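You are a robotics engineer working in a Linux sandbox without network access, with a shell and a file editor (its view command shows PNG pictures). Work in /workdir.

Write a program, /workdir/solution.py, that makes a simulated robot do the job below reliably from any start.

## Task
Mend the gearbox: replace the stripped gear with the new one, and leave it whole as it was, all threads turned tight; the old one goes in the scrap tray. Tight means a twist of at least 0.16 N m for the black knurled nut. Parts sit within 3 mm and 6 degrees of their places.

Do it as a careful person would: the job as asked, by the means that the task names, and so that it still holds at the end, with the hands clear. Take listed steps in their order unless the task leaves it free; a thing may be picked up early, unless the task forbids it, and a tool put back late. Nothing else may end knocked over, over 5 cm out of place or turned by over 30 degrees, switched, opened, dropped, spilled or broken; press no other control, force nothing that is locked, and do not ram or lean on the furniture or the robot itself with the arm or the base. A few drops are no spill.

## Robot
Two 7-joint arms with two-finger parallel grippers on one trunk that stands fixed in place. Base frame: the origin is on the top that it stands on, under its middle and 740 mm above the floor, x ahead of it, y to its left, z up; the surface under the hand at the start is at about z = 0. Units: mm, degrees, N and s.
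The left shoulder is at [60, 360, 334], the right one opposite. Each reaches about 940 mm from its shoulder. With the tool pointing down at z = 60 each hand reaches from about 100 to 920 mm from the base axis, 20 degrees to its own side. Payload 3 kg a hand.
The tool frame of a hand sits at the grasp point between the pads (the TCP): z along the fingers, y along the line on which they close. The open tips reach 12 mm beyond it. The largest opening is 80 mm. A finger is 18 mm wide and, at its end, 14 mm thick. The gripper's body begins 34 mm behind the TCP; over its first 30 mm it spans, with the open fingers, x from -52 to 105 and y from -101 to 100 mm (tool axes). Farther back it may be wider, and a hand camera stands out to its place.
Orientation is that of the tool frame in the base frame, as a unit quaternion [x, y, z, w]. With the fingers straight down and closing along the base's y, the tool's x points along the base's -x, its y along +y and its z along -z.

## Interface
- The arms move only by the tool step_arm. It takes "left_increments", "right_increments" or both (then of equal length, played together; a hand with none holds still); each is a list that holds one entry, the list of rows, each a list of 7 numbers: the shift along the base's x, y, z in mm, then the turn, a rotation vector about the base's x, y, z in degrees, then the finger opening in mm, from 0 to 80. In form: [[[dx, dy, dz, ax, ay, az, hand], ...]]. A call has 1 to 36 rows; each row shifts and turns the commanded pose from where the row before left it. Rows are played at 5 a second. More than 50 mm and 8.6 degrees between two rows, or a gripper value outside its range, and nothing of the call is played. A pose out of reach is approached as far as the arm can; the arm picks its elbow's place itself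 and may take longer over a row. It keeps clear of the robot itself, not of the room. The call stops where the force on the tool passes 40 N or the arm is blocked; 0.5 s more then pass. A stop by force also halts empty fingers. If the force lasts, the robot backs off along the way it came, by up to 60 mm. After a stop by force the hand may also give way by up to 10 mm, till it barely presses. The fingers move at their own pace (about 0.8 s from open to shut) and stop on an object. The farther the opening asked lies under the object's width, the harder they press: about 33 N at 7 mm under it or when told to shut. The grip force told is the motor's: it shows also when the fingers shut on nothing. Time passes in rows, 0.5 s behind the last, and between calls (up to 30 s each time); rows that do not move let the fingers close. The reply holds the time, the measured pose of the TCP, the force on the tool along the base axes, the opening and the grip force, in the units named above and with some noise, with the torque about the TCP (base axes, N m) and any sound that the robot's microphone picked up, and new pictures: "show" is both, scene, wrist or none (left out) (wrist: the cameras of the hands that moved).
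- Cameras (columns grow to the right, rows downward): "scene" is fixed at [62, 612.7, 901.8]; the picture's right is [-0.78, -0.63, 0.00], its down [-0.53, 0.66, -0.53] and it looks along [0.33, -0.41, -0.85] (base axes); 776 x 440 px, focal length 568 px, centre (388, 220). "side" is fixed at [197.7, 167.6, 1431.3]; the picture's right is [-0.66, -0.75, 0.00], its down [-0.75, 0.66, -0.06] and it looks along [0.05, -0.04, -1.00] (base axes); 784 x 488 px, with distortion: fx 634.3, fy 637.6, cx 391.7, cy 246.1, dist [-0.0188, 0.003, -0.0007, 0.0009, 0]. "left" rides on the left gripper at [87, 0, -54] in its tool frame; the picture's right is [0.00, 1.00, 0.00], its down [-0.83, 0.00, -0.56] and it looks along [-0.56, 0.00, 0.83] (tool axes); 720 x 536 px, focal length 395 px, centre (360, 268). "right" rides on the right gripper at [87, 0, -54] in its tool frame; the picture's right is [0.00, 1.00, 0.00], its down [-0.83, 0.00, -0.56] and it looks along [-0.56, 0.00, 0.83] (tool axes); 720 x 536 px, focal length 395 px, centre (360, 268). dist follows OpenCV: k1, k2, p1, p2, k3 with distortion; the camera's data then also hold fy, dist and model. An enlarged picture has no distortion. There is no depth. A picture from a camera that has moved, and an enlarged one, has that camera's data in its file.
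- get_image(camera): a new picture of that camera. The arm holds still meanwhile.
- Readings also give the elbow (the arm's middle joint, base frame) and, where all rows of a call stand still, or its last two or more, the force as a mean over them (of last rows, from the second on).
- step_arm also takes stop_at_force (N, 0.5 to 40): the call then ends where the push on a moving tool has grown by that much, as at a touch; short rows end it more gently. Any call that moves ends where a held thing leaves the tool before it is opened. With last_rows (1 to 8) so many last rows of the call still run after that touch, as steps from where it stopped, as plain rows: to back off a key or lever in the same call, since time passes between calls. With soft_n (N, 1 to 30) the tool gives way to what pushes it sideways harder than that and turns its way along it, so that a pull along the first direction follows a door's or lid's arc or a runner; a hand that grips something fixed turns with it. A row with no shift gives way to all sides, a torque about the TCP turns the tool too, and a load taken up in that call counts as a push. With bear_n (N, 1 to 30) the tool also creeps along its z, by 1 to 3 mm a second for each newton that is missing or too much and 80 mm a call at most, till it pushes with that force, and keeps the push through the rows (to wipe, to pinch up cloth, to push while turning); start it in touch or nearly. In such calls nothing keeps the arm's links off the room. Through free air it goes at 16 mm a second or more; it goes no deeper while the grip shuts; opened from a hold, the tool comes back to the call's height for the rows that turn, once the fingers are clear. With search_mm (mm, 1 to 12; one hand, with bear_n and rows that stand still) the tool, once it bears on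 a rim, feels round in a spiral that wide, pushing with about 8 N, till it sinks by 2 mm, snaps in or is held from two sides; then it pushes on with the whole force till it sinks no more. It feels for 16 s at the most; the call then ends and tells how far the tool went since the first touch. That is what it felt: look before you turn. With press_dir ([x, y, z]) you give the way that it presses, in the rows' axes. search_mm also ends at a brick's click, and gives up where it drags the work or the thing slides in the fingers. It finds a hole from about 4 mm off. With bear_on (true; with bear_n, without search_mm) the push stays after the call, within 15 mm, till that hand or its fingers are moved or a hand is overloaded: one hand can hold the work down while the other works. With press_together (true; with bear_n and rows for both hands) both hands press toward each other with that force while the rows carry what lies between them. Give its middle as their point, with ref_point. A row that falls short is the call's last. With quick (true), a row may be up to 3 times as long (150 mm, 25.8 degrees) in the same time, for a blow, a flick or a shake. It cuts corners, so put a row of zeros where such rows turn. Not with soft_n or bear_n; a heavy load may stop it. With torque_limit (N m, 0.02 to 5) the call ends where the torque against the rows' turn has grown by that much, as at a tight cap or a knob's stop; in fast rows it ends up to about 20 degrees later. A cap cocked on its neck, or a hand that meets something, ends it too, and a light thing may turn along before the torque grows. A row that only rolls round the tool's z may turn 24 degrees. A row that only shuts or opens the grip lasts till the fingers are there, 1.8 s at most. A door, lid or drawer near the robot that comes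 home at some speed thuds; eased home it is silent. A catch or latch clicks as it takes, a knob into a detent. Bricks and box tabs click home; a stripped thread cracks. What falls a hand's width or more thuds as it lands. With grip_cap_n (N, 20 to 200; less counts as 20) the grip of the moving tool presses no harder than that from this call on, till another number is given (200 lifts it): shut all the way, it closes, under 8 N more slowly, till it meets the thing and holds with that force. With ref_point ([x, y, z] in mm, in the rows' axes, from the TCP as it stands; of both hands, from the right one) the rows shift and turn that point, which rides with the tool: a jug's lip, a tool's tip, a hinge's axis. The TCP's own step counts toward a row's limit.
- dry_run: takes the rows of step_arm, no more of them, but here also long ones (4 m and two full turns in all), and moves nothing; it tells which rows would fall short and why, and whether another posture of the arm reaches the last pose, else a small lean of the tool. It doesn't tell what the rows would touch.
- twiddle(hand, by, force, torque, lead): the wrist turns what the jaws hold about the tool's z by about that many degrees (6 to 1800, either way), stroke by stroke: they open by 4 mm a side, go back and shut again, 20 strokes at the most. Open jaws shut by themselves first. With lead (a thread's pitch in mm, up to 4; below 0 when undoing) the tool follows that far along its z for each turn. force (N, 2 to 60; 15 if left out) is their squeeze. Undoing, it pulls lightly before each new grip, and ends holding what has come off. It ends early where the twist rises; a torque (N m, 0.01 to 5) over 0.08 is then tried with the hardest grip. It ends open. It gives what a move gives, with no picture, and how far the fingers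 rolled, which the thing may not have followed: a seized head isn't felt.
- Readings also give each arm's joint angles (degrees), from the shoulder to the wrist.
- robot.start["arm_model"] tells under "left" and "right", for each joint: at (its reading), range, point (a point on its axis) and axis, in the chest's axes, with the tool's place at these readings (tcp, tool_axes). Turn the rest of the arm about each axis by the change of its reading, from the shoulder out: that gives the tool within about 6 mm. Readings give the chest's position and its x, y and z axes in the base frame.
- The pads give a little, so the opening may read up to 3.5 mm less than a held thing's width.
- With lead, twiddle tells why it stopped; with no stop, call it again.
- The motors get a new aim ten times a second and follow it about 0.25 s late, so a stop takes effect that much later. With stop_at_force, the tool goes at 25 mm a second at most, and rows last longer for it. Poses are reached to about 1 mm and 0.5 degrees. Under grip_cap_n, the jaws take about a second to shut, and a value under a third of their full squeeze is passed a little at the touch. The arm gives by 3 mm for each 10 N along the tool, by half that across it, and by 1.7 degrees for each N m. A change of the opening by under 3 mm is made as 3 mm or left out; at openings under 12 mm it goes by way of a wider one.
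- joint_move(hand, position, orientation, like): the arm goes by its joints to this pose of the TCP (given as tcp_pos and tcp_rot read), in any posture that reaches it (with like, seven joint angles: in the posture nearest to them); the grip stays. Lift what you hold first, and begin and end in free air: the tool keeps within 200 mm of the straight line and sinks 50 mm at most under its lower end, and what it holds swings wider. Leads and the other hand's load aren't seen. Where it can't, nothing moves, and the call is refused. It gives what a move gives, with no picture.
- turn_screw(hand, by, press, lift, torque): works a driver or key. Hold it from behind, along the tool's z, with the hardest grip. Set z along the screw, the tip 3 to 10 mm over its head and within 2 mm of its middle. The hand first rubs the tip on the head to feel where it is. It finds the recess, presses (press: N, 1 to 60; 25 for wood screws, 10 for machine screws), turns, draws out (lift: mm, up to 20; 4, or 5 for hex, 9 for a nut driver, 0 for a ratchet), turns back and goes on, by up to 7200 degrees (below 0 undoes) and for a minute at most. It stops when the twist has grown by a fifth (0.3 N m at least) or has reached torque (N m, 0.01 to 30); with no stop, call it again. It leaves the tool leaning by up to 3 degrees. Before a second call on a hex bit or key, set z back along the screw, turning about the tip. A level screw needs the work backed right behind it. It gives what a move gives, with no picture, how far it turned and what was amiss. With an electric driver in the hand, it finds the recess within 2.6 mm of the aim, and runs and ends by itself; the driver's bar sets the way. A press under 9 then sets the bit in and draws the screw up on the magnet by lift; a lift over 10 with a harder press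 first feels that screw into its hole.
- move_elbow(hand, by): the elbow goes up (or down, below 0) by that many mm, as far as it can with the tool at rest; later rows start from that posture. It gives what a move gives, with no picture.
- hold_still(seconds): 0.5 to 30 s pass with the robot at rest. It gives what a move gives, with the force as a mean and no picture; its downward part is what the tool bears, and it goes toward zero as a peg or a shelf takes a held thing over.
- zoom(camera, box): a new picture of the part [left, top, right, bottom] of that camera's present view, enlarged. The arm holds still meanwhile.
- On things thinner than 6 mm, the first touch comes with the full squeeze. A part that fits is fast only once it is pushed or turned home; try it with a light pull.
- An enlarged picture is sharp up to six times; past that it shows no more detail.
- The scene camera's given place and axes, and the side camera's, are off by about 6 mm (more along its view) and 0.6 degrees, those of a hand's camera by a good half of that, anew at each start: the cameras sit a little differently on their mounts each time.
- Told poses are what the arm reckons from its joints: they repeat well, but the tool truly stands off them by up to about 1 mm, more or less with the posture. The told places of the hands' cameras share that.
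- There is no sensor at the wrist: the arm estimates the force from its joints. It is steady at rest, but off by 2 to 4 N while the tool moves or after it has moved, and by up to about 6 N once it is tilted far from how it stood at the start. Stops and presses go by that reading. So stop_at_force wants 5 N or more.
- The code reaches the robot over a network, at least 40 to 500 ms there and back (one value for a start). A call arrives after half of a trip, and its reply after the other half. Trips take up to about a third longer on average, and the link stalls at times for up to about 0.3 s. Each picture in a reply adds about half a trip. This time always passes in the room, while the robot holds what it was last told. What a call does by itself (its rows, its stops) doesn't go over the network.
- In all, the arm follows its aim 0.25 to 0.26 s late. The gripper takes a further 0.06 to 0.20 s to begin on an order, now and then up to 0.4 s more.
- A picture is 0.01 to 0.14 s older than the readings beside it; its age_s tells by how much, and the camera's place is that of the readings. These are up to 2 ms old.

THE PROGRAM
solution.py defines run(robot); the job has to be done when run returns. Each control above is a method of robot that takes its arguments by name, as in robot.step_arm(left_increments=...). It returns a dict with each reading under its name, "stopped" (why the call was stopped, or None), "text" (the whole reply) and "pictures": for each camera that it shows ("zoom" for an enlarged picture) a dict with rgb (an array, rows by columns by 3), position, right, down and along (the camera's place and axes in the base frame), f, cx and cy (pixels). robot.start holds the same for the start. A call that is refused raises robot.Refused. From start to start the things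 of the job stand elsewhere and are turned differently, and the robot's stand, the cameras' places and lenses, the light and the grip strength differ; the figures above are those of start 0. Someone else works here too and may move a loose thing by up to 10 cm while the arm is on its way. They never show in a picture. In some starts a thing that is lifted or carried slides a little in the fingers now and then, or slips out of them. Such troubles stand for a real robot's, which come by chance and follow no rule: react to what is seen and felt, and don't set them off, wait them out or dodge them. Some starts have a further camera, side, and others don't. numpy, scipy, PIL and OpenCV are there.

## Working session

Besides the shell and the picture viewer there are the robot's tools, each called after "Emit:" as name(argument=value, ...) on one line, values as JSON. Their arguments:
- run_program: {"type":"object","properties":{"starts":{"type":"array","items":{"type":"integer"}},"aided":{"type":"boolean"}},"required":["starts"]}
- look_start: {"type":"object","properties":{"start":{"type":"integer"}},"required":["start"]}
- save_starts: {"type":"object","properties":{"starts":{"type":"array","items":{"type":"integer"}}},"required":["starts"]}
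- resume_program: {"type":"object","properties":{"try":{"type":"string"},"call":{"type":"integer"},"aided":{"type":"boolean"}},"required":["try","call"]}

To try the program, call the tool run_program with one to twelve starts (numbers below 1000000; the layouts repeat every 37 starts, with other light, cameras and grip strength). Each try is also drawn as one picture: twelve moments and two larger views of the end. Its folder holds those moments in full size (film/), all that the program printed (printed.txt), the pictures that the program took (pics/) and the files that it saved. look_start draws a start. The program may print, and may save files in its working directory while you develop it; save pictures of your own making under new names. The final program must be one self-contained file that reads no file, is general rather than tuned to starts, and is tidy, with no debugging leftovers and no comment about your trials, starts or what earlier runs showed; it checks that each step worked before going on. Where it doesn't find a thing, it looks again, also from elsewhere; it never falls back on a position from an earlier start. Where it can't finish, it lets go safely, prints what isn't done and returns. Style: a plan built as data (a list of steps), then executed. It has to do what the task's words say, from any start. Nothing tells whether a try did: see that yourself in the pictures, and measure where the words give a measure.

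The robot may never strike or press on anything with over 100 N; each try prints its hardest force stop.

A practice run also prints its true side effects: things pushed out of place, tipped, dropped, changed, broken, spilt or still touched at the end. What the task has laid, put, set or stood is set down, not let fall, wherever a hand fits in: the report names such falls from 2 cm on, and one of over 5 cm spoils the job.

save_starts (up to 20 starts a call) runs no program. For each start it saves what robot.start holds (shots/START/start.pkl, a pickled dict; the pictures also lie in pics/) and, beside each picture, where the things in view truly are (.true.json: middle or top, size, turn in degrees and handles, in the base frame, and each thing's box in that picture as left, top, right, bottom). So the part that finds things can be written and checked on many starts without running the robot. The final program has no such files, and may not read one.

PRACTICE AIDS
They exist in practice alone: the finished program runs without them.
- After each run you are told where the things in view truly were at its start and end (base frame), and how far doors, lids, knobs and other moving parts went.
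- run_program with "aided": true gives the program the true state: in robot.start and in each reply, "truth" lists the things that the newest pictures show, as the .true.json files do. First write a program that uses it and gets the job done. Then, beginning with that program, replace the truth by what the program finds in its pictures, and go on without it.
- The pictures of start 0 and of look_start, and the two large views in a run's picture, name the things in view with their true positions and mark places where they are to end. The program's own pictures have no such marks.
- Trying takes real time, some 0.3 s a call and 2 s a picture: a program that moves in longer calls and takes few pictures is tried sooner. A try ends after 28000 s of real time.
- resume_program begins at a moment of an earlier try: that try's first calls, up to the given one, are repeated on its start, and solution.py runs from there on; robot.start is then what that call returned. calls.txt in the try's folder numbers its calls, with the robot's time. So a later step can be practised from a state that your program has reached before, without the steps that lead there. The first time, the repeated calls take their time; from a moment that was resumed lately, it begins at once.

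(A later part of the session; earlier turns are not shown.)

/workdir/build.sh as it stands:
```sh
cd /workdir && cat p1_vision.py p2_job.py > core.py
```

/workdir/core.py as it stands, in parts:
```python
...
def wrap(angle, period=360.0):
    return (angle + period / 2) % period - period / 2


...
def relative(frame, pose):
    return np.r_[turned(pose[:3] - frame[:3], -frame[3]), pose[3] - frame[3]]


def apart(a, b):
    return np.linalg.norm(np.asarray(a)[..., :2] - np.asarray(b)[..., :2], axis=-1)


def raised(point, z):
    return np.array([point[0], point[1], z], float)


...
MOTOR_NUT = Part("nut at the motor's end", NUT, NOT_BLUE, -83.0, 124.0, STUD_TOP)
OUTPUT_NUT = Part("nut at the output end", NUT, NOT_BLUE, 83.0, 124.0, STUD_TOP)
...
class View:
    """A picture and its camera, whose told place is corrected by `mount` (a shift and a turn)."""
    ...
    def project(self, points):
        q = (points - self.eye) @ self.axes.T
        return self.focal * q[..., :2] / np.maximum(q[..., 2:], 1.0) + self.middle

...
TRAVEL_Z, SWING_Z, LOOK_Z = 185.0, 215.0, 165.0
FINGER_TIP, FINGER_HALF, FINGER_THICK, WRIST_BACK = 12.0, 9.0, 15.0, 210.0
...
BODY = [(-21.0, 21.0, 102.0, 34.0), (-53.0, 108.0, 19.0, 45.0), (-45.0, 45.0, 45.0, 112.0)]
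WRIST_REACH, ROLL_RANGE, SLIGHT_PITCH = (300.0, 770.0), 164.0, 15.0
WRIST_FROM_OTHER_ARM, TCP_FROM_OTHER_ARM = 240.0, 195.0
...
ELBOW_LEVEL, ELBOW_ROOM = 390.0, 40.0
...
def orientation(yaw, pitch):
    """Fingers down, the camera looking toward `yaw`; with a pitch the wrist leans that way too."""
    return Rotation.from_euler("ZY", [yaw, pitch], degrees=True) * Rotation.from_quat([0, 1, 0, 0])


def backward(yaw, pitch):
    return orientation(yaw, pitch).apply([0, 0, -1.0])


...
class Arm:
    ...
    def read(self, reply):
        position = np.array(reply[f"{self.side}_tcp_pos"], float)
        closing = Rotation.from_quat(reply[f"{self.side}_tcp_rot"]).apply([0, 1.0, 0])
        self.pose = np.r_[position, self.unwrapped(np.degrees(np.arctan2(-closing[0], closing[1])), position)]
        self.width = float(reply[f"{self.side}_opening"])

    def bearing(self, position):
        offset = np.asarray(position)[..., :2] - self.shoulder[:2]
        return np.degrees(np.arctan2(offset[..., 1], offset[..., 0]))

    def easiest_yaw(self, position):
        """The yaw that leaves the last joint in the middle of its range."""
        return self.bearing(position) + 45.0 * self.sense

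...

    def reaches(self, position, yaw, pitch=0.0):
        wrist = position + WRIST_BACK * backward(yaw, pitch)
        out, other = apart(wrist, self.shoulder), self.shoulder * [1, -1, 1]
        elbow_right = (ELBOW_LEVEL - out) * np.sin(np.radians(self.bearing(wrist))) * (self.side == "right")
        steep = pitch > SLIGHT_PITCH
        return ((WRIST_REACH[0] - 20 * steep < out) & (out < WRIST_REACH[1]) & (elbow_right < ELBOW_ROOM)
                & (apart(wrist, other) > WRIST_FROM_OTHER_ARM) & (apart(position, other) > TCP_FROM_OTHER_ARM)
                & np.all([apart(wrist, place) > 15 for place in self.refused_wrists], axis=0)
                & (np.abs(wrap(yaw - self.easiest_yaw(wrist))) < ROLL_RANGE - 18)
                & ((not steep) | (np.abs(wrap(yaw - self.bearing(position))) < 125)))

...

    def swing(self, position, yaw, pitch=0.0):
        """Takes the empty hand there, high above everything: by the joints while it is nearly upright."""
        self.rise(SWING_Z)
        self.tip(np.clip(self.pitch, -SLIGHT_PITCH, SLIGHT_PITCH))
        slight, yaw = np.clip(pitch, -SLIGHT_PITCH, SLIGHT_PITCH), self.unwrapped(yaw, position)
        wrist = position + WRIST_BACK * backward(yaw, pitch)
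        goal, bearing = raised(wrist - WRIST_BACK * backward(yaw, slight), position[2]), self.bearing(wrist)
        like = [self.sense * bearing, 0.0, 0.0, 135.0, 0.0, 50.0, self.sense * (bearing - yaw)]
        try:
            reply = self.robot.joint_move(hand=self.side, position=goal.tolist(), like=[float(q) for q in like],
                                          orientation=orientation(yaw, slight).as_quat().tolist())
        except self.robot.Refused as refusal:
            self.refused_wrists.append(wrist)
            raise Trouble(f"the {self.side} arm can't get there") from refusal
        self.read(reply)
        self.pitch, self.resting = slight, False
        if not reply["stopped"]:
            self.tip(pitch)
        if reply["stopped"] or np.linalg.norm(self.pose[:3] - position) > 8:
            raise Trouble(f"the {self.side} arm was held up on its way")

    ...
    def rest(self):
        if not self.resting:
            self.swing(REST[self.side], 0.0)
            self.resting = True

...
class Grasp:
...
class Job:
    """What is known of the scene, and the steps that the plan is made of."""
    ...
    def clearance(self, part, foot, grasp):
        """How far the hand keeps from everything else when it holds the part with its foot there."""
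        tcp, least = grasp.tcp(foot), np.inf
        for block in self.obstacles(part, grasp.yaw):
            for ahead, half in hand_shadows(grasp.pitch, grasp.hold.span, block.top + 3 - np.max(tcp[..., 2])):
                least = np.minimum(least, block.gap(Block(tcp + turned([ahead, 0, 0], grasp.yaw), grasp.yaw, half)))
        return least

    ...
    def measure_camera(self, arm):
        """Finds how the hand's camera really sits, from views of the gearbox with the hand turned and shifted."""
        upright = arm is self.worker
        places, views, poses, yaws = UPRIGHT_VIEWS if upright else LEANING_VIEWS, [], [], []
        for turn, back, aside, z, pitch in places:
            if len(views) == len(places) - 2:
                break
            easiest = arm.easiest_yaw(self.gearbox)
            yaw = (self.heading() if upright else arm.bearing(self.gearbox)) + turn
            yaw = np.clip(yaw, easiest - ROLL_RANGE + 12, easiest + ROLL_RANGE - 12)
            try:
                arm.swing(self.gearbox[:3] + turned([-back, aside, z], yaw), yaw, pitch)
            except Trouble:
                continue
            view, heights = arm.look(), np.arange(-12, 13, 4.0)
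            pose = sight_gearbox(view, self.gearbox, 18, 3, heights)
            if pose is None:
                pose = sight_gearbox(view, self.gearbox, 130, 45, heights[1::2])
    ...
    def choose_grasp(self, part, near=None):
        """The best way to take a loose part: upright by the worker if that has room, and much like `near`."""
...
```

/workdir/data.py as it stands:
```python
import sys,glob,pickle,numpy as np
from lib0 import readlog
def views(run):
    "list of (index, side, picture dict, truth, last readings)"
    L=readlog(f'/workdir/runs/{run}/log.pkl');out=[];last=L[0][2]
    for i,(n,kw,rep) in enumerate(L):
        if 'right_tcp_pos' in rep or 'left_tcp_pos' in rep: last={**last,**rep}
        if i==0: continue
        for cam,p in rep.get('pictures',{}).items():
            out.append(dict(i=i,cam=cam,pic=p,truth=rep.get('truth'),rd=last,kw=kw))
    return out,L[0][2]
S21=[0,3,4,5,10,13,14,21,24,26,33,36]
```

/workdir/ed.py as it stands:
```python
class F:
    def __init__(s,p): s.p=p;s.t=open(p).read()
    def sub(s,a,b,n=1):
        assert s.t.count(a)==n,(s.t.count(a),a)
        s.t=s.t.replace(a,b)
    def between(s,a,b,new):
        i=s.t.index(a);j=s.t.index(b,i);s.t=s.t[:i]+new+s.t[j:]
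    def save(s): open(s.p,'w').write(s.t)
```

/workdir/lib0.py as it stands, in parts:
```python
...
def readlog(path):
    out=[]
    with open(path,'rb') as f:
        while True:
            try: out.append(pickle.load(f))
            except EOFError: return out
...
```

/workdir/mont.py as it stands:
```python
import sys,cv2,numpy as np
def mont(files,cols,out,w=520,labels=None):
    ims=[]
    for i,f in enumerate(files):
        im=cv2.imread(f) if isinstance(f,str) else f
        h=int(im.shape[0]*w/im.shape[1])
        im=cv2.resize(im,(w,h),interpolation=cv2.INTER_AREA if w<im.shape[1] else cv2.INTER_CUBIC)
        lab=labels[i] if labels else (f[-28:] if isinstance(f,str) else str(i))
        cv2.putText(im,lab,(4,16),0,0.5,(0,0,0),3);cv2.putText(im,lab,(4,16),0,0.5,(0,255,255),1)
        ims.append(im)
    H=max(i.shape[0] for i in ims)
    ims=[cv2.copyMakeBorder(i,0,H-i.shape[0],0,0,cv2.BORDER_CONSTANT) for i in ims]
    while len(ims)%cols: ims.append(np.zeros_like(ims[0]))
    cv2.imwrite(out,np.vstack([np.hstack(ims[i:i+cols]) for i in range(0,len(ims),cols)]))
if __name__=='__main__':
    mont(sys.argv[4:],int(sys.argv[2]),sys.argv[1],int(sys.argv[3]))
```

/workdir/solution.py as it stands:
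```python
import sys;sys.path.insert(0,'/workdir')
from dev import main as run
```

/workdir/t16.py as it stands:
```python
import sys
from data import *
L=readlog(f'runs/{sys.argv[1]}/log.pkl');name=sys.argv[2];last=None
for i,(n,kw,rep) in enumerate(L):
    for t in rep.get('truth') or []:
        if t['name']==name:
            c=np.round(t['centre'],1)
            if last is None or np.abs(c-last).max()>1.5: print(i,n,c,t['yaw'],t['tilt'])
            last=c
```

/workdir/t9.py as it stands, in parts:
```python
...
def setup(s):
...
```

```bash
cd /workdir && awk '$1>=464 && $1<=492' runs/035_start117/trace.txt | cut -c1-190; python3 t16.py 035_start117 "black knurled nut" | tail -5
```

```text
 464  918.7      . r step [ 0.   0.  30.1  0. ] p [352.9, 136.5, 214.7] F [-0.9, -2.2, -2.1] Mz 0.14 op 80.0   
 465  921.5      . r join  p [417.6, -139.4, 214.7] F [-0.2, -2.1, -0.5] Mz 0.08 op 80.0 [ 31 -11   1 151   0  40 -45]  
 466  922.7      . r step [  0.3  -0.4 -49.7   0.1] p [418.9, -139.8, 165.4] F [-0.4, -0.5, -2.2] Mz 0.12 op 80.0   
 467  922.7      glimpse nut at the output end [ 417.9 -139.8   12. ] 14 -> (0.75, [ 417.9 -141.8   12.     0. ])
 467  922.7      sight nut at the output end [ 417.9 -141.8   12.     0. ] -> (0.61, [ 418.5 -141.1   12.     1.8])
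 467  922.7      choose_grasp nut at the output end <right y76 p0 h16/0>
 467  922.7      choose_grasp  -> <right y81 p0 h16/0>
 467  922.7     find  -> <right y81 p0 h16/0>
 467  922.7     close_on nut at the output end [ 418.5 -141.1   12.     1.8] <right y81 p0 h16/0>
 468  924.7      . r step [ 0.5 -1.   0.   4.4] p [419.4, -141.3, 165.6] F [-0.6, -0.3, -2.9] Mz 0.02 op 39.9   
 469  930.4      . r step [  -0.9    0.2 -117.6    0. ] 11.0 p [418.8, -141.3, 47.9] F [-1.3, -1.1, -1.7] Mz 0.03 op 39.9   
 470  933.2      . r step [ -0.3   0.2 -19.9  -0.3] 8.0 p [419.2, -141.5, 27.7] F [-0.7, -1.5, 0.1] Mz 0.05 op 39.9   
 471  934.4      . r step [0. 0. 0. 0.] p [419.1, -141.5, 27.6] F [-0.7, -1.6, 0.1] Mz 0.05 op 25.6   
 472  934.4      sight nut at the output end [ 418.5 -141.4   11.9    1.8] True -> (0.66, [ 419.7 -140.    11.9    4.3])
 473  936.7     . r step [  0.    0.  157.5   0. ] p [419.0, -140.8, 185.1] F [-0.5, -2.9, -1.9] Mz -0.11 op 25.6   
 473  936.7   look_at_gearbox 
 474  938.1    . r step [-45.6 151.2  -0.1  18.6] p [383.7, -23.8, 184.8] F [-0.6, -2.2, 0.3] Mz 0.06 op 0.0  ng left the tool; the commanded pose is now the measured one heard: thud
 474  938.1    TROUBLE in look_at_gearbox : stopped in row 5 (right hand): the held thing left the tool; the commanded pose is now the measured one
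 474  938.1  recover 
 474  938.1   locate nut at the output end
 474  938.1    look_at_gearbox 
 475  939.4     . r step [ 0.   0.  30.2  0. ] p [383.5, -23.7, 215.0] F [0.1, -2.2, -0.7] Mz 0.1 op 0.0   
 476  940.5     . r join  p [373.0, 10.3, 215.1] F [-0.9, -1.8, -0.7] Mz 0.08 op 0.0 [ 38  -1  12 138   0  43 -49]  
 477  941.8     . r step [  0.4   0.1 -30.1   0.1] p [373.7, 10.5, 185.2] F [-0.7, -1.5, -1.0] Mz 0.02 op 0.0   
 478  941.8     sight_gearbox [366.3  54.8   0.  279.1] 8 3 -> [366.1  56.6   0.  279. ]
 478  941.8    look_at_gearbox  -> ..
 478  941.8    sight nut at the output end [379.1 -25.4 130.3 279. ] True -> (0.27, [387.5 -30.9 130.3 289.6])
 478  941.8    scan nut at the output end ()
 479  943.1     . r step [ 0.   0.  29.9  0. ] p [373.6, 10.8, 215.1] F [-0.8, -0.9, -1.0] Mz -0.07 op 0.0   
 480  946.4     . r join  p [329.8, 50.0, 520.4] F [-0.9, -1.1, -2.9] Mz 0.02 op 0.0 [ 72  -6 -19  97  10  98  54]  
 481  946.4     glimpse nut at the output end [350.  10.  12.] (200.00, 410.00) -> (0.43, [212.  -4.  12.   0.])
 482  948.2     . r join  p [349.7, -120.7, 469.9] F [-1.3, -1.4, -1.6] Mz -0.15 op 0.0 [ 45 -24  -6 121   2  97  19]  
 483  948.2     glimpse nut at the output end [350.  10.  12.] (200.00, 410.00) -> (0.48, [402. -42.  12.   0.])
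 484  950.7     . r join  p [359.8, 159.9, 469.6] F [-1.3, -2.9, -0.9] Mz -0.11 op 0.0 [ 52  17   6  74   8 101  39]  
 485  950.7     glimpse nut at the output end [350.  10.  12.] (200.00, 410.00) -> (0.43, [214.  -2.  12.   0.])
 485  950.7    scan  -> [402. -42.  12.   0.]
 485  950.7  fit nut at the output end
 485  950.7   take_upright nut at the output end right
 485  950.7    take nut at the output end
 485  950.7     find nut at the output end
 485  950.7      choose_grasp nut at the output end
 485  950.7      scan nut at the output end ([402. -42.  12.   0.])
 486  953.3       . r join  p [329.5, 49.2, 519.7] F [-1.3, 0.0, -2.6] Mz -0.14 op 0.0 [ 71  -6 -18  97  10  98  54]  
 487  953.3       glimpse nut at the output end [350.  10.  12.] (200.00, 410.00) -> (0.44, [210.  54.  12.   0.])
 488  955.2       . r join  p [350.1, -120.4, 470.3] F [-1.0, 0.1, -1.8] Mz 0.0 op 0.0 [ 45 -24  -6 120   2  97  19]  
 489  955.2       glimpse nut at the output end [350.  10.  12.] (200.00, 410.00) -> (0.43, [214.  -8.  12.   0.])
 490  957.6       . r join  p [359.6, 160.6, 469.7] F [-2.0, -2.8, -2.5] Mz -0.04 op 0.0 [ 52  17   6  74   8 101  38]  
 491  957.6       glimpse nut at the output end [350.  10.  12.] (200.00, 410.00) -> (0.43, [210.  56.  12.   0.])
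 491  957.6      scan  -> [210.  54.  12.   0.]
 491  957.6      choose_grasp nut at the output end
 491  957.6      choose_grasp  -> <right y49 p0 h16/0>
 492  960.7      . r join  p [209.7, 54.3, 215.1] F [1.0, -1.1, -2.6] Mz 0.09 op 0.0 [ 68  -8   2 147   0  41  21]  
852 joint_move [415. -47.  26.] 104.0 149
853 get_image [353. 139. 132.] 124.0 0
853 get_image [415. -47.  26.] 104.0 149
854 joint_move [353. 139. 132.] 124.0 0
854 joint_move [415. -47.  26.] 104.0 149
```

```bash
cd /workdir && cat > t43.py <<'E'
from data import *
from core import *
from mont import mont
V,_=views('035_start117');ims=[];lab=[]
for v in V:
    if v['i'] in (467,478,481,483,485):
        w=View(v['pic'],np.zeros(6));p=w.project(np.array([415,-47,26.]) if v['i']!=467 else np.array([418,-141,20.])).astype(int);r=70 if v['i']<480 else 40
        im=cv2.cvtColor(np.uint8(w.rgb),cv2.COLOR_RGB2BGR);im=cv2.copyMakeBorder(im,99,99,99,99,0)[p[1]+99-r:p[1]+99+r,p[0]+99-r:p[0]+99+r]
        ims.append(cv2.resize(im,(400,400),interpolation=cv2.INTER_CUBIC));lab.append(str(v['i']))
mont(ims,5,'v/m.png',380,lab)
print([t for t in V[-1]['truth'] if 'nut' in t['name']])
E
python3 t43.py
```

```text
[{'name': 'black knurled nut', 'centre': [353.0, 139.0, 132.0], 'size': [27.0, 27.0, 16.0], 'yaw': 124.0, 'tilt': 0, 'foot_top_z': [124.0, 140.0]}, {'name': 'black knurled nut', 'centre': [415.0, -47.0, 26.0], 'size': [27.0, 27.0, 16.0], 'yaw': 104.0, 'tilt': 149, 'foot_top_z': [11.0, 40.0]}]
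```

View /workdir/v/m.png

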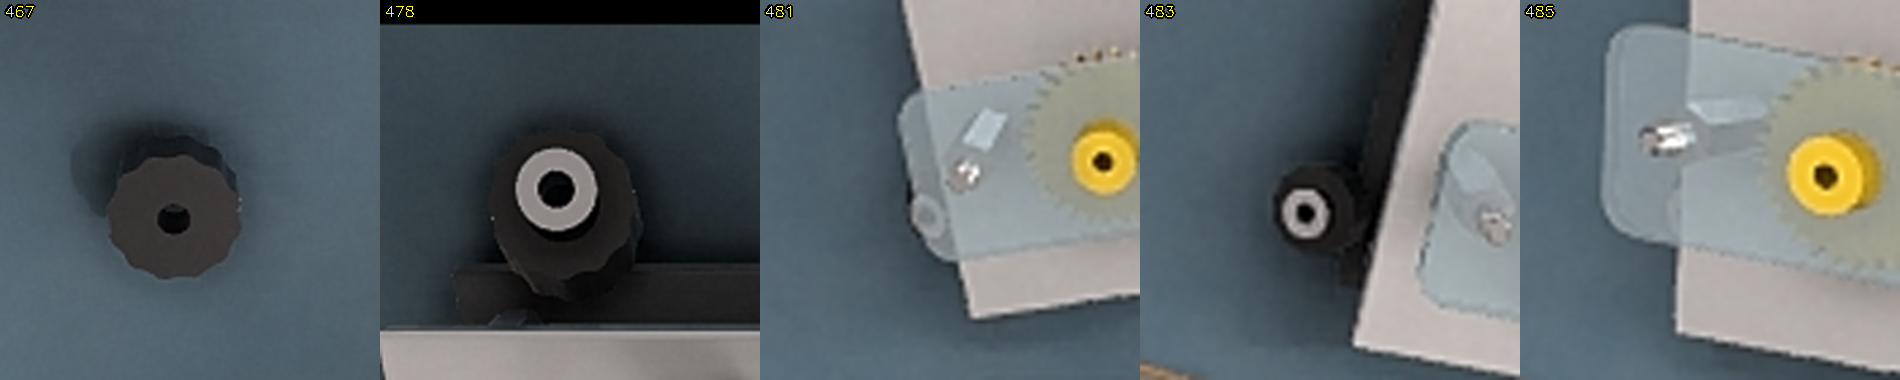

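```bash
cd /workdir && cat t23.py | head -20; grep -n -i "force on\|blocked\|40" runs/035_start112/trace.txt | grep -i "backed\|give\|gave\|blocked\|N;" | cut -c1-260 | head; awk '$1>=460 && $1<=472' runs/035_start112/trace.txt | cut -c1-150; python3 t23.py 035 2>&1 | cut -c1-260 | tail
```

```text
import sys,glob
from lib0 import readlog
for d in sorted(glob.glob('runs/02[1-9]_*')):
    try: L=readlog(d+'/log.pkl')
    except Exception as e: continue
    for i,(n,kw,rep) in enumerate(L):
        st=rep.get('stopped')
        if st and 'asked' not in st:
            h='left' if 'left_increments' in kw or kw.get('hand')=='left' else 'right'
            rows=kw.get(h+'_increments')
            print(d[5:],i,n,rows and [round(x,1) for x in rows[0][0]],rep[h+'_tcp_pos'],rep[h+'_opening'],st[:90])
 460  910.4    . r step [ 0.  0. 33.  0.] p [331.8, 105.5, 184.7] F [-1.1, 0.4, -1.8] Mz 0.0 op 0.0   
 460  910.4  fit nut at the output end
 460  910.4   take_upright nut at the output end right
 460  910.4    take nut at the output end
 460  910.4     find nut at the output end
 460  910.4      choose_grasp nut at the output end
 460  910.4      choose_grasp  -> <right y76 p0 h16/0>
 461  911.6      . r step [ 0.   0.  30.3  0. ] p [332.2, 106.4, 215.8] F [-2.7, -1.1, -1.6] Mz -0.05 op 79.6   
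 462  914.1      . r join  p [366.0, -145.3, 215.1] F [-1.0, 0.0, -1.3] Mz -0.04 op 79.6 [ 25 -20  11 159   6  40 -45]  
 463  915.3      . r step [  0.3   0.1 -50.1  -0.1] p [366.9, -145.1, 164.7] F [-2.0, -0.6, -1.4] Mz 0.15 op 79.6   
 464  915.3      glimpse nut at the output end [ 366.3 -145.2   12. ] 14 -> (0.74, [ 368.3 -147.2   12.     0. ])
 464  915.3      sight nut at the output end [ 368.3 -147.2   12.     0. ] -> (0.60, [ 367.4 -145.9   12.    -0. ])
 464  915.3      choose_grasp nut at the output end <right y76 p0 h16/0>
 464  915.3      choose_grasp  -> <right y79 p0 h16/0>
 464  915.3     find  -> <right y79 p0 h16/0>
 464  915.3     close_on nut at the output end [ 367.4 -145.9   12.    -0. ] <right y79 p0 h16/0>
 465  916.7      . r step [ 0.6 -0.2  0.   3.1] p [366.8, -145.2, 164.7] F [-1.3, -1.3, -0.9] Mz 0.13 op 39.6   
 466  922.3      . r step [   0.6   -0.7 -116.7    0. ] 11.0 p [367.1, -145.0, 47.5] F [-1.3, 0.4, -0.9] Mz 0.08 op 39.6   
 467  925.2      . r step [  0.3  -0.9 -19.5   0.4] 8.0 p [367.4, -146.3, 28.4] F [0.1, -0.7, -0.4] Mz 0.07 op 39.6   
 468  926.6      . r step [0. 0. 0. 0.] p [367.4, -146.4, 28.4] F [0.2, -0.7, -0.4] Mz 0.06 op 0.0   
 468  926.6      TROUBLE in close_on : the fingers missed the nut at the output end
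 468  926.6  recover 
 469  928.6   . r step [  0.    0.  156.6   0. ] p [367.0, -146.7, 185.1] F [-0.9, -1.0, -2.1] Mz 0.1 op 0.0   
 469  928.6   locate nut at the output end
 469  928.6    scan nut at the output end ()
 470  929.7     . r step [ 0.   0.  29.9  0. ] p [367.1, -146.6, 215.0] F [-2.0, -0.4, -3.0] Mz 0.1 op 0.0   
 471  932.9     . r join  p [330.5, 50.2, 519.7] F [-2.4, -2.2, -2.7] Mz -0.07 op 0.0 [ 68  -6 -16  96  10  98  54]  
 472  932.9     glimpse nut at the output end [342.  22.  12.] (200.00, 410.00) -> (0.76, [ 434. -170.   12.    0.])
 472  932.9    scan  -> [ 434. -170.   12.    0.]
 472  932.9  fit nut at the output end
 472  932.9   take_upright nut at the output end right
 472  932.9    take nut at the output end
 472  932.9     find nut at the output end
 472  932.9      choose_grasp nut at the output end
 472  932.9      choose_grasp  -> <right y19 p0 h16/0>
028_start3 53 step_arm [4.0, 0.0, 0.0, 0.0, 0.0, 0.0, 0.0] [238.5, -111.7, 42.4] 0.0 stopped in row 3 (left hand): the force on the tool passed its limit at 40 N (the readings
028_start3 171 step_arm [3.5, -2.0, 0.0, 0.0, 0.0, 0.0, 0.0] [235.6, -16.1, 40.2] 0.0 stopped in row 4 (right hand): the force on the tool passed its limit at 46 N (the reading
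028_start3 182 step_arm [3.5, -2.0, 0.0, 0.0, 0.0, 0.0, 0.0] [237.1, -16.2, 40.2] 0.0 stopped in row 4 (right hand): the force on the tool passed its limit at 40 N (the reading
028_start3 316 step_arm [-2.0, 3.5, 0.0, 0.0, 0.0, 0.0, 0.0] [383.9, -58.5, 32.3] 0.0 stopped in row 3 (right hand): the force on the tool passed its limit at 40 N (the reading
028_start3 329 step_arm [-2.0, 3.5, 0.0, 0.0, 0.0, 0.0, 0.0] [382.6, -54.9, 32.4] 0.0 stopped in row 3 (right hand): the force on the tool passed its limit at 40 N (the reading
028_start32 151 step_arm [-4.0, 0.0, 0.0, 0.0, 0.0, 0.0, 0.0] [326.4, -72.1, 41.5] 0.0 stopped in row 9 (right hand): the force on the tool passed its limit at 40 N (the reading
028_start32 162 step_arm [-3.5, 2.0, 0.0, 0.0, 0.0, 0.0, 0.0] [345.5, -68.5, 40.2] 0.0 stopped in row 4 (right hand): the force on the tool passed its limit at 40 N (the reading
028_start32 175 step_arm [-3.5, 2.0, 0.0, 0.0, 0.0, 0.0, 0.0] [330.1, -66.2, 42.0] 0.0 stopped in row 7 (right hand): the force on the tool passed its limit at 40 N (the reading
028_start32 289 step_arm [-0.0, -0.0, -1.0, 0.0, 0.0, 0.0, 0.0] [232.1, -11.3, 32.5] 0.0 stopped in row 10 (right hand): the force on the tool passed its limit at 40 N (the readin
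028_start32 386 step_arm [0.0, 4.0, 0.0, 0.0, 0.0, 0.0, 0.0] [394.6, -58.2, 54.6] 0.0 stopped in row 3 (right hand): the force on the tool passed its limit at 40 N (the reading
```

```bash
cd /workdir && sed -i "s#glob.glob('runs/02\[1-9\]_\*')#glob.glob('runs/%s_*'%sys.argv[1])#" t23.py && python3 t23.py 035 | cut -c1-250; cat > t44.py <<'E'
import sys,numpy as np
from lib0 import readlog
L=readlog('runs/%s/log.pkl'%sys.argv[1])
for i,(n,kw,rep) in enumerate(L):
    st=rep.get('stopped') or ''
    if 'limit' in st and 'asked' not in st or ' 40 N' in rep.get('text',''): print(i,n,{k:v for k,v in kw.items() if 'incr' not in k},st[:300])
E
python3 t44.py 035_start112; python3 t44.py 035_start121
```

```text
035_start112 571 step_arm [0.0, 0.0, -0.7, 0.0, 0.0, 0.0, 0.0] [285.6, -52.0, 152.1] 0.0 stopped in row 15 (right hand): the force on the tool passed its limit at 40 N (the readin
035_start114 79 step_arm [-0.0, -0.0, -4.9, 0.0, 0.0, 0.0, 0.0] [238.0, 70.7, 70.5] 5.5 stopped in row 24 (right hand): the held thing left the tool; the commanded pose is now th
035_start117 202 step_arm [0.0, 0.0, 2.5, 0.0, 0.0, 0.0, 0.0] [366.2, 55.2, 149.9] 28.6 stopped in row 9 (right hand): the held thing left the tool; the commanded pose is now the
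035_start117 474 step_arm [-7.6, 25.2, -0.0, 0.0, 0.0, 3.1, 0.0] [383.7, -23.8, 184.8] 0.0 stopped in row 5 (right hand): the held thing left the tool; the commanded pose is now the
035_start121 526 step_arm [0.0, 0.0, -0.7, 0.0, 0.0, 0.0, 0.0] [266.0, -61.1, 151.7] 0.0 stopped in row 16 (right hand): the force on the tool passed its limit at 40 N (the readin
571 step_arm {'stop_at_force': 8.0} stopped in row 15 (right hand): the force on the tool passed its limit at 40 N (the readings are from after the stop); the commanded pose is now the measured one
572 step_arm {} 
573 step_arm {} 
574 joint_move {'hand': 'right', 'position': [296.4221058580038, -15.261083898051815, 215.0], 'like': [55.54989906053367, 0.0, 0.0, 135.0, 0.0, 50.0, -18.235267961043924], 'orientation': [-0.6003167073900171, 0.7997623714756832, 0.0, 0.0]} 
575 step_arm {} 
577 step_arm {} 
578 joint_move {'hand': 'right', 'position': [330.0, 50.0, 520.0], 'like': [51.64559218661585, 0.0, 0.0, 135.0, 0.0, 50.0, 51.64559218661585], 'orientation': [0.0, 0.9914448613738104, 0.0, -0.13052619222005157]} 
580 joint_move {'hand': 'right', 'position': [340.0, -350.0, 700.0], 'like': [2.024971518246464, 0.0, 0.0, 135.0, 0.0, 50.0, 2.024971518246471], 'orientation': [6.200655107570901e-17, 1.0, 0.0, 0.0]} 
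526 step_arm {'stop_at_force': 8.0} stopped in row 16 (right hand): the force on the tool passed its limit at 40 N (the readings are from after the stop); the commanded pose is now the measured one
527 step_arm {} 
528 step_arm {} 
529 joint_move {'hand': 'right', 'position': [268.7551062396688, -23.25296989807704, 215.0], 'like': [58.19691391596084, 0.0, 0.0, 135.0, 0.0, 50.0, -27.60388267531473], 'orientation': [-0.680725961265911, 0.7325381666907204, 0.0, 0.0]} 
530 step_arm {} 
532 step_arm {} 
533 joint_move {'hand': 'right', 'position': [330.0, 50.0, 520.0], 'like': [51.64559218661585, 0.0, 0.0, 135.0, 0.0, 50.0, 51.64559218661585], 'orientation': [0.0, 0.9914448613738104, 0.0, -0.13052619222005157]} 
535 joint_move {'hand': 'right', 'position': [340.0, -350.0, 700.0], 'like': [2.024971518246464, 0.0, 0.0, 135.0, 0.0, 50.0, 2.024971518246471], 'orientation': [6.200655107570901e-17, 1.0, 0.0, 0.0]} 
```

```bash
cd /workdir && for r in 024 025 026 027 031; do python3 t23.py $r | grep "its limit" | cut -c1-170; done; awk '$1>=567 && $1<=572' runs/035_start112/trace.txt | cut -c1-130; awk '$1>=521 && $1<=527' runs/035_start121/trace.txt | cut -c1-130; python3 - <<'E'
from lib0 import readlog
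L=readlog('runs/035_start112/log.pkl');print(L[571][2]['text'][:900])
E
```

```text
024_start4 22 step_arm [0.0, 0.0, 0.0, 0.0, 0.0, 0.0, 0.0] [220.9, 41.5, 34.1] 15.9 stopped in row 1 (right hand): the force on the tool passed its limit at 40 N (the rea
026_start42 568 step_arm [0.0, 0.1, -1.4, 0.0, 0.0, 0.0, 0.0] [377.3, -91.7, 152.3] 0.0 stopped in row 14 (right hand): the force on the tool passed its limit at 40 N (th
026_start43 230 step_arm [0.0, 0.0, 0.0, 0.0, 0.0, 0.0, 54.7] [241.9, 18.4, 24.4] 54.7 stopped in row 1 (right hand): the force on the tool passed its limit at 40 N (the 
026_start48 218 step_arm [-0.1, 0.0, -1.4, 0.0, 0.0, 0.0, 0.0] [261.9, 101.8, 24.3] 46.8 stopped in row 8 (left hand): the force on the tool passed its limit at 40 N (the
026_start48 221 step_arm [0.0, 0.1, -1.4, 0.0, 0.0, 0.0, 0.0] [261.6, 101.6, 24.7] 46.8 stopped in row 9 (left hand): the force on the tool passed its limit at 40 N (the 
026_start49 402 step_arm [-0.0, 0.0, -1.4, 0.0, 0.0, 0.0, 0.0] [278.8, 2.6, 152.2] 0.0 stopped in row 15 (left hand): the force on the tool passed its limit at 40 N (the 
026_start51 4 joint_move None [406.2, -458.9, 559.8] 80.0 stopped (right hand): the force on the tool passed its limit at 40 N (the readings are fro
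027_start56 410 step_arm [-0.0, -0.0, -0.0, 0.0, 0.0, -15.0, 0.0] [313.6, 5.9, 140.2] 25.8 stopped in row 2 (left hand): the force on the tool passed its limit at 40 N (t
027_start63 413 step_arm [-0.0, -0.0, -0.0, 0.0, 0.0, -15.0, 0.0] [282.6, 23.4, 140.1] 26.3 stopped in row 2 (left hand): the force on the tool passed its limit at 40 N (
031_start106 80 step_arm [-0.0, 0.0, -1.0, 0.0, 0.0, 0.0, 0.0] [353.8, -71.1, 28.2] 25.6 stopped in row 10 (right hand): the force on the tool passed its limit at 40 N (t
 567 1102.5    . r step [ 0.   0.  27.9  0. ] p [285.5, -51.7, 168.5] F [-1.0, -1.7, -1.2] Mz 0.01 op 30.2   
 568 1103.5    . r step [ 0.3 -0.  -0.5  0. ] p [285.6, -51.7, 168.4] F [-1.1, -1.6, -1.2] Mz 0.0 op 30.2   
 569 1104.9    . r step [0. 0. 0. 0.] p [286.4, -51.3, 168.4] F [-1.2, -1.4, -1.3] Mz 0.0 op 0.0   
 570 1107.2    . r step [-0.6 -0.4 -9.4  0. ] 8.0 p [285.2, -52.1, 158.7] F [-1.5, -0.8, -0.6] Mz 0.14 op 0.0   
 571 1110.8    . r step [  0.6   0.4 -12.7   0. ] 8.0 p [285.6, -52.0, 152.1] F [-0.8, 0.7, 0.6] Mz 0.12 op 0.0   after the stop);
 572 1112.0    . r step [ 0.   0.  32.9  0. ] p [285.5, -52.2, 184.9] F [-0.5, -0.1, -2.6] Mz 0.1 op 0.0   
 572 1112.0  inspect 
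 572 1112.0   look_at_gearbox 
 521  997.0    . r step [0. 0. 0. 0.] p [263.9, -63.4, 139.7] F [1.3, -0.3, 0.9] Mz 0.13 op 30.0   
 521  997.0   check_height nut at the output end
 522  997.9    . r step [ 0.   0.  28.3  0. ] p [264.9, -60.6, 169.4] F [-0.5, -1.2, 1.2] Mz 0.02 op 30.0   
 523  998.9    . r step [ 1.1 -0.6 -1.4  0. ] p [266.4, -60.9, 167.2] F [-0.1, -0.6, 1.7] Mz -0.02 op 30.0   
 524 1000.3    . r step [0. 0. 0. 0.] p [266.4, -60.9, 167.2] F [-0.2, -0.5, 1.8] Mz -0.01 op 0.0   
 525 1002.3    . r step [-0.4 -0.3 -8.2  0. ] 8.0 p [265.9, -61.4, 159.4] F [0.2, -0.6, 1.2] Mz 0.05 op 0.0   
 526 1006.0    . r step [  0.1   0.2 -13.4   0. ] 8.0 p [266.0, -61.1, 151.7] F [0.0, -1.2, 1.7] Mz 0.01 op 0.0   after the stop);
 527 1007.1    . r step [ 0.   0.  33.3  0. ] p [265.4, -61.3, 184.8] F [-0.1, -0.6, -0.7] Mz 0.1 op 0.0   
 527 1007.1  inspect 
 527 1007.1   look_at_gearbox 
t: 1110.8
left_tcp_pos: [379.7, 600.0, 449.9]
left_tcp_rot: [-0.001, 1.0, -0.001, -0.002]
left_ft_force: [-1.4, 1.0, -0.9]
left_moment: [-0.08, -0.06, 0.01]
left_opening: 23.6
left_gripper_force: 0.1
left_joint angles: [-35.1, -28.9, -1.5, 130.0, -0.8, 79.1, -36.1]
left_elbow: [-6.8, 315.9, 650.9]
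right_tcp_pos: [285.6, -52.0, 152.1]
right_tcp_rot: [0.805, -0.593, 0.0, 0.001]
right_ft_force: [-0.8, 0.7, 0.6]
right_moment: [0.12, -0.17, 0.12]
right_opening: 0.0
right_gripper_force: 0.1
right_joint angles: [66.6, -7.9, -13.6, 159.4, -3.9, 28.5, -50.8]
right_elbow: [92.0, -335.0, 658.1]
right joints allow a turn about the tool's z of: [170.0, -160.0]
chest position: [0.0, 0.1, 334.1]
chest axes: [[1.0, 0.0, 0.0], [0.0, 1.0, 0.0], [0.0, 0.0, 1.0]]
stops so far: 1, the hardest at 40 N
stopped in row 15 (right hand): the force on the tool passed its limit at 40 N (the readings are from after t
```

```bash
cd /workdir && cat > exp6.py <<'E'
import numpy as np,re
from core import *
def run(robot):
    J=Job(robot);L,Rr=J.left,J.right
    def trial(arm,tcp,off,pitch):
        wrist=tcp
        for _ in range(4):
            yaw=arm.easiest_yaw(wrist)+off;wrist=tcp+WRIST_BACK*backward(yaw,pitch)
        try: arm.swing(raised(tcp,SWING_Z),yaw,pitch)
        except Trouble as e: return 'X' if 'get there' in str(e) else 'H'
        q0=np.round(robot.hold_still(seconds=0.5)[arm.side+'_joint angles']).astype(int)
        q=robot.step_arm(**{arm.side+'_increments':[[[0,0,-25,0,0,0,80]]*2+[[0,0,0,0,0,0,80]]]});arm.read(q)
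        e=np.degrees((Rotation.from_quat(q[arm.side+'_tcp_rot'])*orientation(yaw,pitch).inv()).magnitude())
        t=robot.dry_run(**{arm.side+'_increments':[[[0,0,-27,0,0,0,80]]*5]})['text']
        q1=np.round(q[arm.side+'_joint angles']).astype(int)
        return '%s j3 %d>%d j7 %d>%d ez%d e%.1f'%('.' if 'in reach' in t else 's',q0[2],q1[2],q0[6],q1[6],q[arm.side+'_elbow'][2],e)
    L.rest()
    for arm,places in (Rr,[(264,165),(330,-80)]),(L,[(330,60),(330,-200)]):
        for p in places:
            for pitch in 0.,-15.:
                for sign in 1,-1:
                    print(arm.side[0],p,pitch,sign,'|'.join(trial(arm,np.r_[p,0.],sign*off,pitch) for off in (152,162,171)))
        arm.rest()
E
printf "import sys;sys.path.insert(0,'/workdir')\nfrom exp6 import run\n" > solution.py
```

```text
(no output)
```

Emit:
run_program(starts=[2], aided=true)

```text
start 2: the program ran to its end; ended at 376 s after 243 calls; force stops 0; side effects: none; picture: runs/036_start2/film.png
truly, at the start (base frame, mm): gearbox frame middle [353.0, 57.0, 72.0], turned -51.0 degrees; blue gear middle [325.0, 92.0, 85.0], turned -51.0 degrees; new gear middle [249.0, 271.0, 21.0], turned -155.0 degrees; green gear middle [363.0, 45.0, 103.0], turned -51.0 degrees; yellow output gear middle [381.0, 22.0, 119.0], turned -51.0 degrees; clear gear cover middle [353.0, 57.0, 120.0], turned -51.0 degrees; black knurled nut middle [301.0, 121.0, 132.0], turned -51.0 degrees; black knurled nut middle [405.0, -7.0, 132.0], turned -51.0 degrees; stripped gear middle [344.0, 69.0, 94.0], turned -51.0 degrees; scrap top [415.0, -181.0, 16.0], turned -87.0 degrees; gearbox repair leaflet middle [615.0, 151.0, 133.0], turned -91.0 degrees; scrap tray middle [415.0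, -181.0, 25.0], turned -87.0 degrees
truly, at the end (base frame, mm): gearbox frame middle [353.0, 57.0, 72.0], turned -51.0 degrees; blue gear middle [325.0, 92.0, 85.0], turned -51.0 degrees; new gear middle [249.0, 271.0, 21.0], turned -155.0 degrees; green gear middle [363.0, 45.0, 103.0], turned -51.0 degrees; yellow output gear middle [381.0, 22.0, 119.0], turned -51.0 degrees; clear gear cover middle [353.0, 57.0, 120.0], turned -51.0 degrees; black knurled nut middle [301.0, 121.0, 132.0], turned -51.0 degrees; black knurled nut middle [405.0, -7.0, 132.0], turned -51.0 degrees; stripped gear middle [344.0, 69.0, 94.0], turned -51.0 degrees; scrap top [415.0, -181.0, 16.0], turned -87.0 degrees; teal t-shirt middle [322.0, 627.0, 45.0], its own corners (two of the hem, then the upper outer ends) [[333.0, 622.0, 55.0], [339.0, 712.0, 1.0], [343.0, 644.0, 1.0], [203.0, 666.0, 1.0]], the middle of its top edge [288.0, 643.0, 4.0], 13% lying open
r (264, 165) 0.0 1 . j3 5>2 j7 -196>-196 ez615 e0.3|. j3 5>5 j7 -206>-206 ez615 e0.3|. j3 34>32 j7 -209>-205 ez610 e0.2
r (264, 165) 0.0 -1 . j3 -1>-1 j7 107>107 ez614 e0.4|. j3 -2>-4 j7 117>116 ez614 e0.2|. j3 -34>-32 j7 118>116 ez611 e0.3
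r (264, 165) -15.0 1 . j3 24>23 j7 -189>-187 ez591 e0.2|. j3 26>25 j7 -198>-195 ez592 e0.2|. j3 28>27 j7 -205>-202 ez593 e0.2
r (264, 165) -15.0 -1 . j3 -9>-8 j7 116>117 ez609 e0.2|. j3 -32>-30 j7 118>118 ez602 e0.2|. j3 -52>-52 j7 119>115 ez581 e0.2
r (330, -80) 0.0 1 . j3 -22>-23 j7 -190>-192 ez658 e0.1|. j3 -20>-22 j7 -200>-202 ez658 e0.1|. j3 -21>-31 j7 -209>-208 ez658 e0.1
r (330, -80) 0.0 -1 . j3 19>20 j7 101>102 ez658 e0.2|. j3 21>23 j7 110>112 ez658 e0.1|. j3 23>31 j7 118>119 ez658 e0.2
r (330, -80) -15.0 1 . j3 0>0 j7 -194>-193 ez653 e0.2|. j3 -4>-4 j7 -202>-201 ez654 e0.2|. j3 -9>-9 j7 -209>-208 ez655 e0.3
r (330, -80) -15.0 -1 . j3 16>26 j7 114>118 ez656 e0.3|. j3 33>60 j7 119>119 ez652 e0.2|. j3 75>86 j7 98>98 ez586 e0.4
l (330, 60) 0.0 1 . j3 17>18 j7 102>104 ez657 e0.1|. j3 19>21 j7 111>113 ez657 e0.2|. j3 25>39 j7 119>119 ez656 e0.2
l (330, 60) 0.0 -1 . j3 -12>-12 j7 -193>-195 ez656 e0.4|. j3 -20>-21 j7 -201>-203 ez657 e0.3|. j3 -25>-39 j7 -209>-209 ez656 e0.2
l (330, 60) -15.0 1 . j3 14>34 j7 115>119 ez655 e0.2|. j3 38>70 j7 119>119 ez650 e0.1|. j3 78>88 j7 98>99 ez585 e0.3
l (330, 60) -15.0 -1 . j3 5>5 j7 -195>-193 ez651 e0.3|. j3 -9>-9 j7 -202>-201 ez652 e0.3|. j3 -8>-8 j7 -209>-208 ez652 e0.2
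l (330, -200) 0.0 1 . j3 -28>-25 j7 98>97 ez581 e0.3|. j3 -28>-26 j7 108>107 ez582 e0.2|. j3 -26>-24 j7 118>116 ez583 e0.2
l (330, -200) 0.0 -1 . j3 28>27 j7 -188>-186 ez582 e0.4|. j3 31>28 j7 -197>-196 ez582 e0.2|. j3 26>24 j7 -208>-206 ez583 e0.2
l (330, -200) -15.0 1 . j3 -28>-26 j7 107>107 ez574 e0.3|. j3 -31>-29 j7 114>114 ez568 e0.3|. j3 -40>-45 j7 118>114 ez548 e0.4
l (330, -200) -15.0 -1 . j3 39>38 j7 -183>-181 ez542 e0.1|. j3 39>37 j7 -192>-190 ez546 e0.2|. j3 34>33 j7 -202>-200 ez552 e0.1
```

```bash
cd /workdir && cat > e36.py <<'E'
from ed import F
f=F('p2_job.py')
f.sub("WRIST_REACH, ROLL_RANGE, SLIGHT_PITCH = (300.0, 770.0), 164.0, 15.0","WRIST_REACH, SLIGHT_PITCH = (300.0, 770.0), 15.0\nEASY_ROLL, UTMOST_ROLL = 146.0, (-155.0, 168.0)")
f.between("    def reaches(self","    def swing(self",'''    def roll(self, wrist, yaw):
        return wrap(yaw - self.easiest_yaw(wrist)) * self.sense

    def reaches(self, position, yaw, pitch=0.0):
        wrist, other = position + WRIST_BACK * backward(yaw, pitch), self.shoulder * [1, -1, 1]
        out, roll = apart(wrist, self.shoulder), self.roll(wrist, yaw)
        if pitch > SLIGHT_PITCH:
            free = (out > WRIST_REACH[0] - 20) & (np.abs(roll) < EASY_ROLL) & (np.abs(wrap(yaw - self.bearing(position))) < 125)
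        else:
            free = (out > WRIST_REACH[0]) & (UTMOST_ROLL[0] < roll) & (roll < UTMOST_ROLL[1])
        elbow_right = (ELBOW_LEVEL - out) * np.sin(np.radians(self.bearing(wrist))) * (self.side == "right")
        return (free & (out < WRIST_REACH[1]) & (elbow_right < ELBOW_ROOM)
                & (apart(wrist, other) > WRIST_FROM_OTHER_ARM) & (apart(position, other) > TCP_FROM_OTHER_ARM)
                & np.all([apart(wrist, place) > 15 for place in self.refused_wrists], axis=0))

    def stretch(self, position, yaw, pitch):
        """By how much a pose that the arm reaches lies outside its comfortable range."""
        wrist, other = position + WRIST_BACK * backward(yaw, pitch), self.shoulder * [1, -1, 1]
        out = apart(wrist, self.shoulder)
        excesses = (360 - out, out - 710, 300 - apart(wrist, other), 260 - apart(position, other),
                    10 * (np.abs(self.roll(wrist, yaw)) - EASY_ROLL))
        return sum(np.maximum(excess, 0) for excess in excesses)

''')
f.sub('''            free = (out > WRIST_REACH[0] - 20) & (np.abs(roll) < EASY_ROLL) & (np.abs(wrap(yaw - self.bearing(position))) < 125)
''','''            leans_out = np.abs(wrap(yaw - self.bearing(position))) < 125
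            free = (out > WRIST_REACH[0] - 20) & (np.abs(roll) < EASY_ROLL) & leans_out
''')
f.sub("easiest - ROLL_RANGE + 12, easiest + ROLL_RANGE - 12","easiest - EASY_ROLL - 6, easiest + EASY_ROLL + 6")
f.save()
E
python3 e36.py && sh build.sh && awk 'length>120{print FILENAME":"FNR": "length}' core.py; cat > t45.py <<'E'
from mc import *
import t9
J=t9.setup(2);J.gearbox=np.r_[352,56,0,-50.];J.loose={MOTOR_NUT:np.r_[264,165,12,2.6],OUTPUT_NUT:np.r_[228,0,12,0.]}
G=J.choose_grasp(MOTOR_NUT);print(G and (G.arm.side,G.yaw,G.pitch,G.hold,J.clearance(MOTOR_NUT,J.loose[MOTOR_NUT][:3],G)))
E
python3 t45.py; timeout 550 python3 mc.py 0 80
```

```text
None
Counter({None: 76, 'no grasp of the new gear': 3, 'there is no room for the green gear': 1}) [36, 40, 50, 53] 255 s
on table Counter() tight<8 Counter({'green gear': 1})
cover {'tight': 2, 'ok': 184, 'none': 5, 'lean': 109}
green gear {'ok': 129, 'lean': 173, 'tight': 1, 'none': 1}
new gear {'ok': 238, 'lean': 228}
nut at the motor's end {'lean': 95, 'ok': 194, 'none': 5, 'tight': 10}
nut at the output end {'ok': 203, 'tight': 5, 'lean': 94, 'none': 2}
yellow gear {'ok': 215, 'lean': 86}
```

```bash
cd /workdir && cat >> t45.py <<'E'
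p=J.loose[MOTOR_NUT];print(relative(J.gearbox,p))
for pitch,hold,yaw in product(PITCHES,NUT.makeshifts,np.arange(0,360,7.5)):
    g=Grasp(J.right,yaw,pitch,hold);c=J.clearance(MOTOR_NUT,p[:3],g);t=g.tcp(p[:3]);w=t+210*backward(yaw,pitch)
    if c>-8 and not hold.aside: print(pitch,hold.height,yaw,'c%.0f'%c,[(a.side[0],bool(a.reaches(t,yaw,pitch)),int(a.roll(w,yaw)),int(apart(w,a.shoulder))) for a in(J.left,J.right)])
E
python3 t45.py | head -50
```

```text
None
[-140.    3.   12.   53.]
-15.0 19.5 277.5 c-6 [('l', False, 1, 242), ('r', True, 161, 611)]
-15.0 19.5 285.0 c-1 [('l', False, -6, 237), ('r', False, 168, 608)]
-15.0 19.5 292.5 c-0 [('l', False, -15, 233), ('r', False, 175, 603)]
-15.0 19.5 300.0 c1 [('l', False, -24, 230), ('r', False, -177, 598)]
-15.0 19.5 307.5 c3 [('l', False, -34, 228), ('r', False, -170, 593)]
-15.0 19.5 315.0 c2 [('l', False, -43, 227), ('r', False, -163, 587)]
-15.0 19.5 322.5 c0 [('l', False, -52, 228), ('r', False, -156, 580)]
-15.0 19.5 330.0 c-1 [('l', False, -61, 229), ('r', False, -149, 574)]
-15.0 19.5 337.5 c-3 [('l', False, -71, 232), ('r', False, -141, 567)]
-15.0 14.5 277.5 c-6 [('l', False, 1, 242), ('r', True, 161, 611)]
-15.0 14.5 285.0 c-1 [('l', False, -6, 237), ('r', False, 168, 608)]
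-15.0 14.5 292.5 c-0 [('l', False, -15, 233), ('r', False, 175, 603)]
-15.0 14.5 300.0 c1 [('l', False, -24, 230), ('r', False, -177, 598)]
-15.0 14.5 307.5 c3 [('l', False, -34, 228), ('r', False, -170, 593)]
-15.0 14.5 315.0 c2 [('l', False, -43, 227), ('r', False, -163, 587)]
-15.0 14.5 322.5 c0 [('l', False, -52, 228), ('r', False, -156, 580)]
-15.0 14.5 330.0 c-1 [('l', False, -61, 229), ('r', False, -149, 574)]
-15.0 14.5 337.5 c-3 [('l', False, -71, 232), ('r', False, -141, 567)]
40.0 19.5 82.5 c-6 [('l', False, -142, 229), ('r', False, -33, 695)]
40.0 19.5 172.5 c-5 [('l', False, 74, 190), ('r', False, 44, 547)]
40.0 14.5 82.5 c-6 [('l', False, -142, 229), ('r', False, -33, 695)]
40.0 14.5 172.5 c-5 [('l', False, 74, 190), ('r', False, 44, 547)]
-25.0 19.5 270.0 c-8 [('l', False, 17, 229), ('r', False, 153, 646)]
-25.0 19.5 277.5 c1 [('l', False, 8, 220), ('r', False, 159, 642)]
-25.0 19.5 285.0 c9 [('l', False, -1, 211), ('r', False, 166, 637)]
-25.0 19.5 292.5 c10 [('l', False, -11, 204), ('r', False, 173, 630)]
-25.0 19.5 300.0 c11 [('l', False, -21, 198), ('r', False, 179, 622)]
-25.0 19.5 307.5 c13 [('l', False, -32, 194), ('r', False, -173, 614)]
-25.0 19.5 315.0 c13 [('l', False, -43, 193), ('r', False, -166, 604)]
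-25.0 19.5 322.5 c11 [('l', False, -54, 194), ('r', False, -159, 594)]
-25.0 19.5 330.0 c9 [('l', False, -64, 197), ('r', False, -152, 583)]
-25.0 19.5 337.5 c4 [('l', False, -75, 201), ('r', False, -145, 572)]
-25.0 19.5 345.0 c-5 [('l', False, -85, 208), ('r', False, -137, 560)]
-25.0 14.5 270.0 c-8 [('l', False, 17, 229), ('r', False, 153, 646)]
-25.0 14.5 277.5 c1 [('l', False, 8, 220), ('r', False, 159, 642)]
-25.0 14.5 285.0 c9 [('l', False, -1, 211), ('r', False, 166, 637)]
-25.0 14.5 292.5 c10 [('l', False, -11, 204), ('r', False, 173, 630)]
-25.0 14.5 300.0 c11 [('l', False, -21, 198), ('r', False, 179, 622)]
-25.0 14.5 307.5 c13 [('l', False, -32, 194), ('r', False, -173, 614)]
-25.0 14.5 315.0 c13 [('l', False, -43, 193), ('r', False, -166, 604)]
-25.0 14.5 322.5 c11 [('l', False, -54, 194), ('r', False, -159, 594)]
-25.0 14.5 330.0 c9 [('l', False, -64, 197), ('r', False, -152, 583)]
-25.0 14.5 337.5 c4 [('l', False, -75, 201), ('r', False, -145, 572)]
-25.0 14.5 345.0 c-5 [('l', False, -85, 208), ('r', False, -137, 560)]
50.0 19.5 75.0 c-7 [('l', False, -129, 248), ('r', True, -40, 723)]
50.0 19.5 82.5 c1 [('l', False, -136, 227), ('r', False, -34, 720)]
50.0 19.5 90.0 c7 [('l', False, -144, 206), ('r', False, -28, 715)]
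50.0 19.5 97.5 c6 [('l', False, -153, 186), ('r', False, -22, 708)]
```

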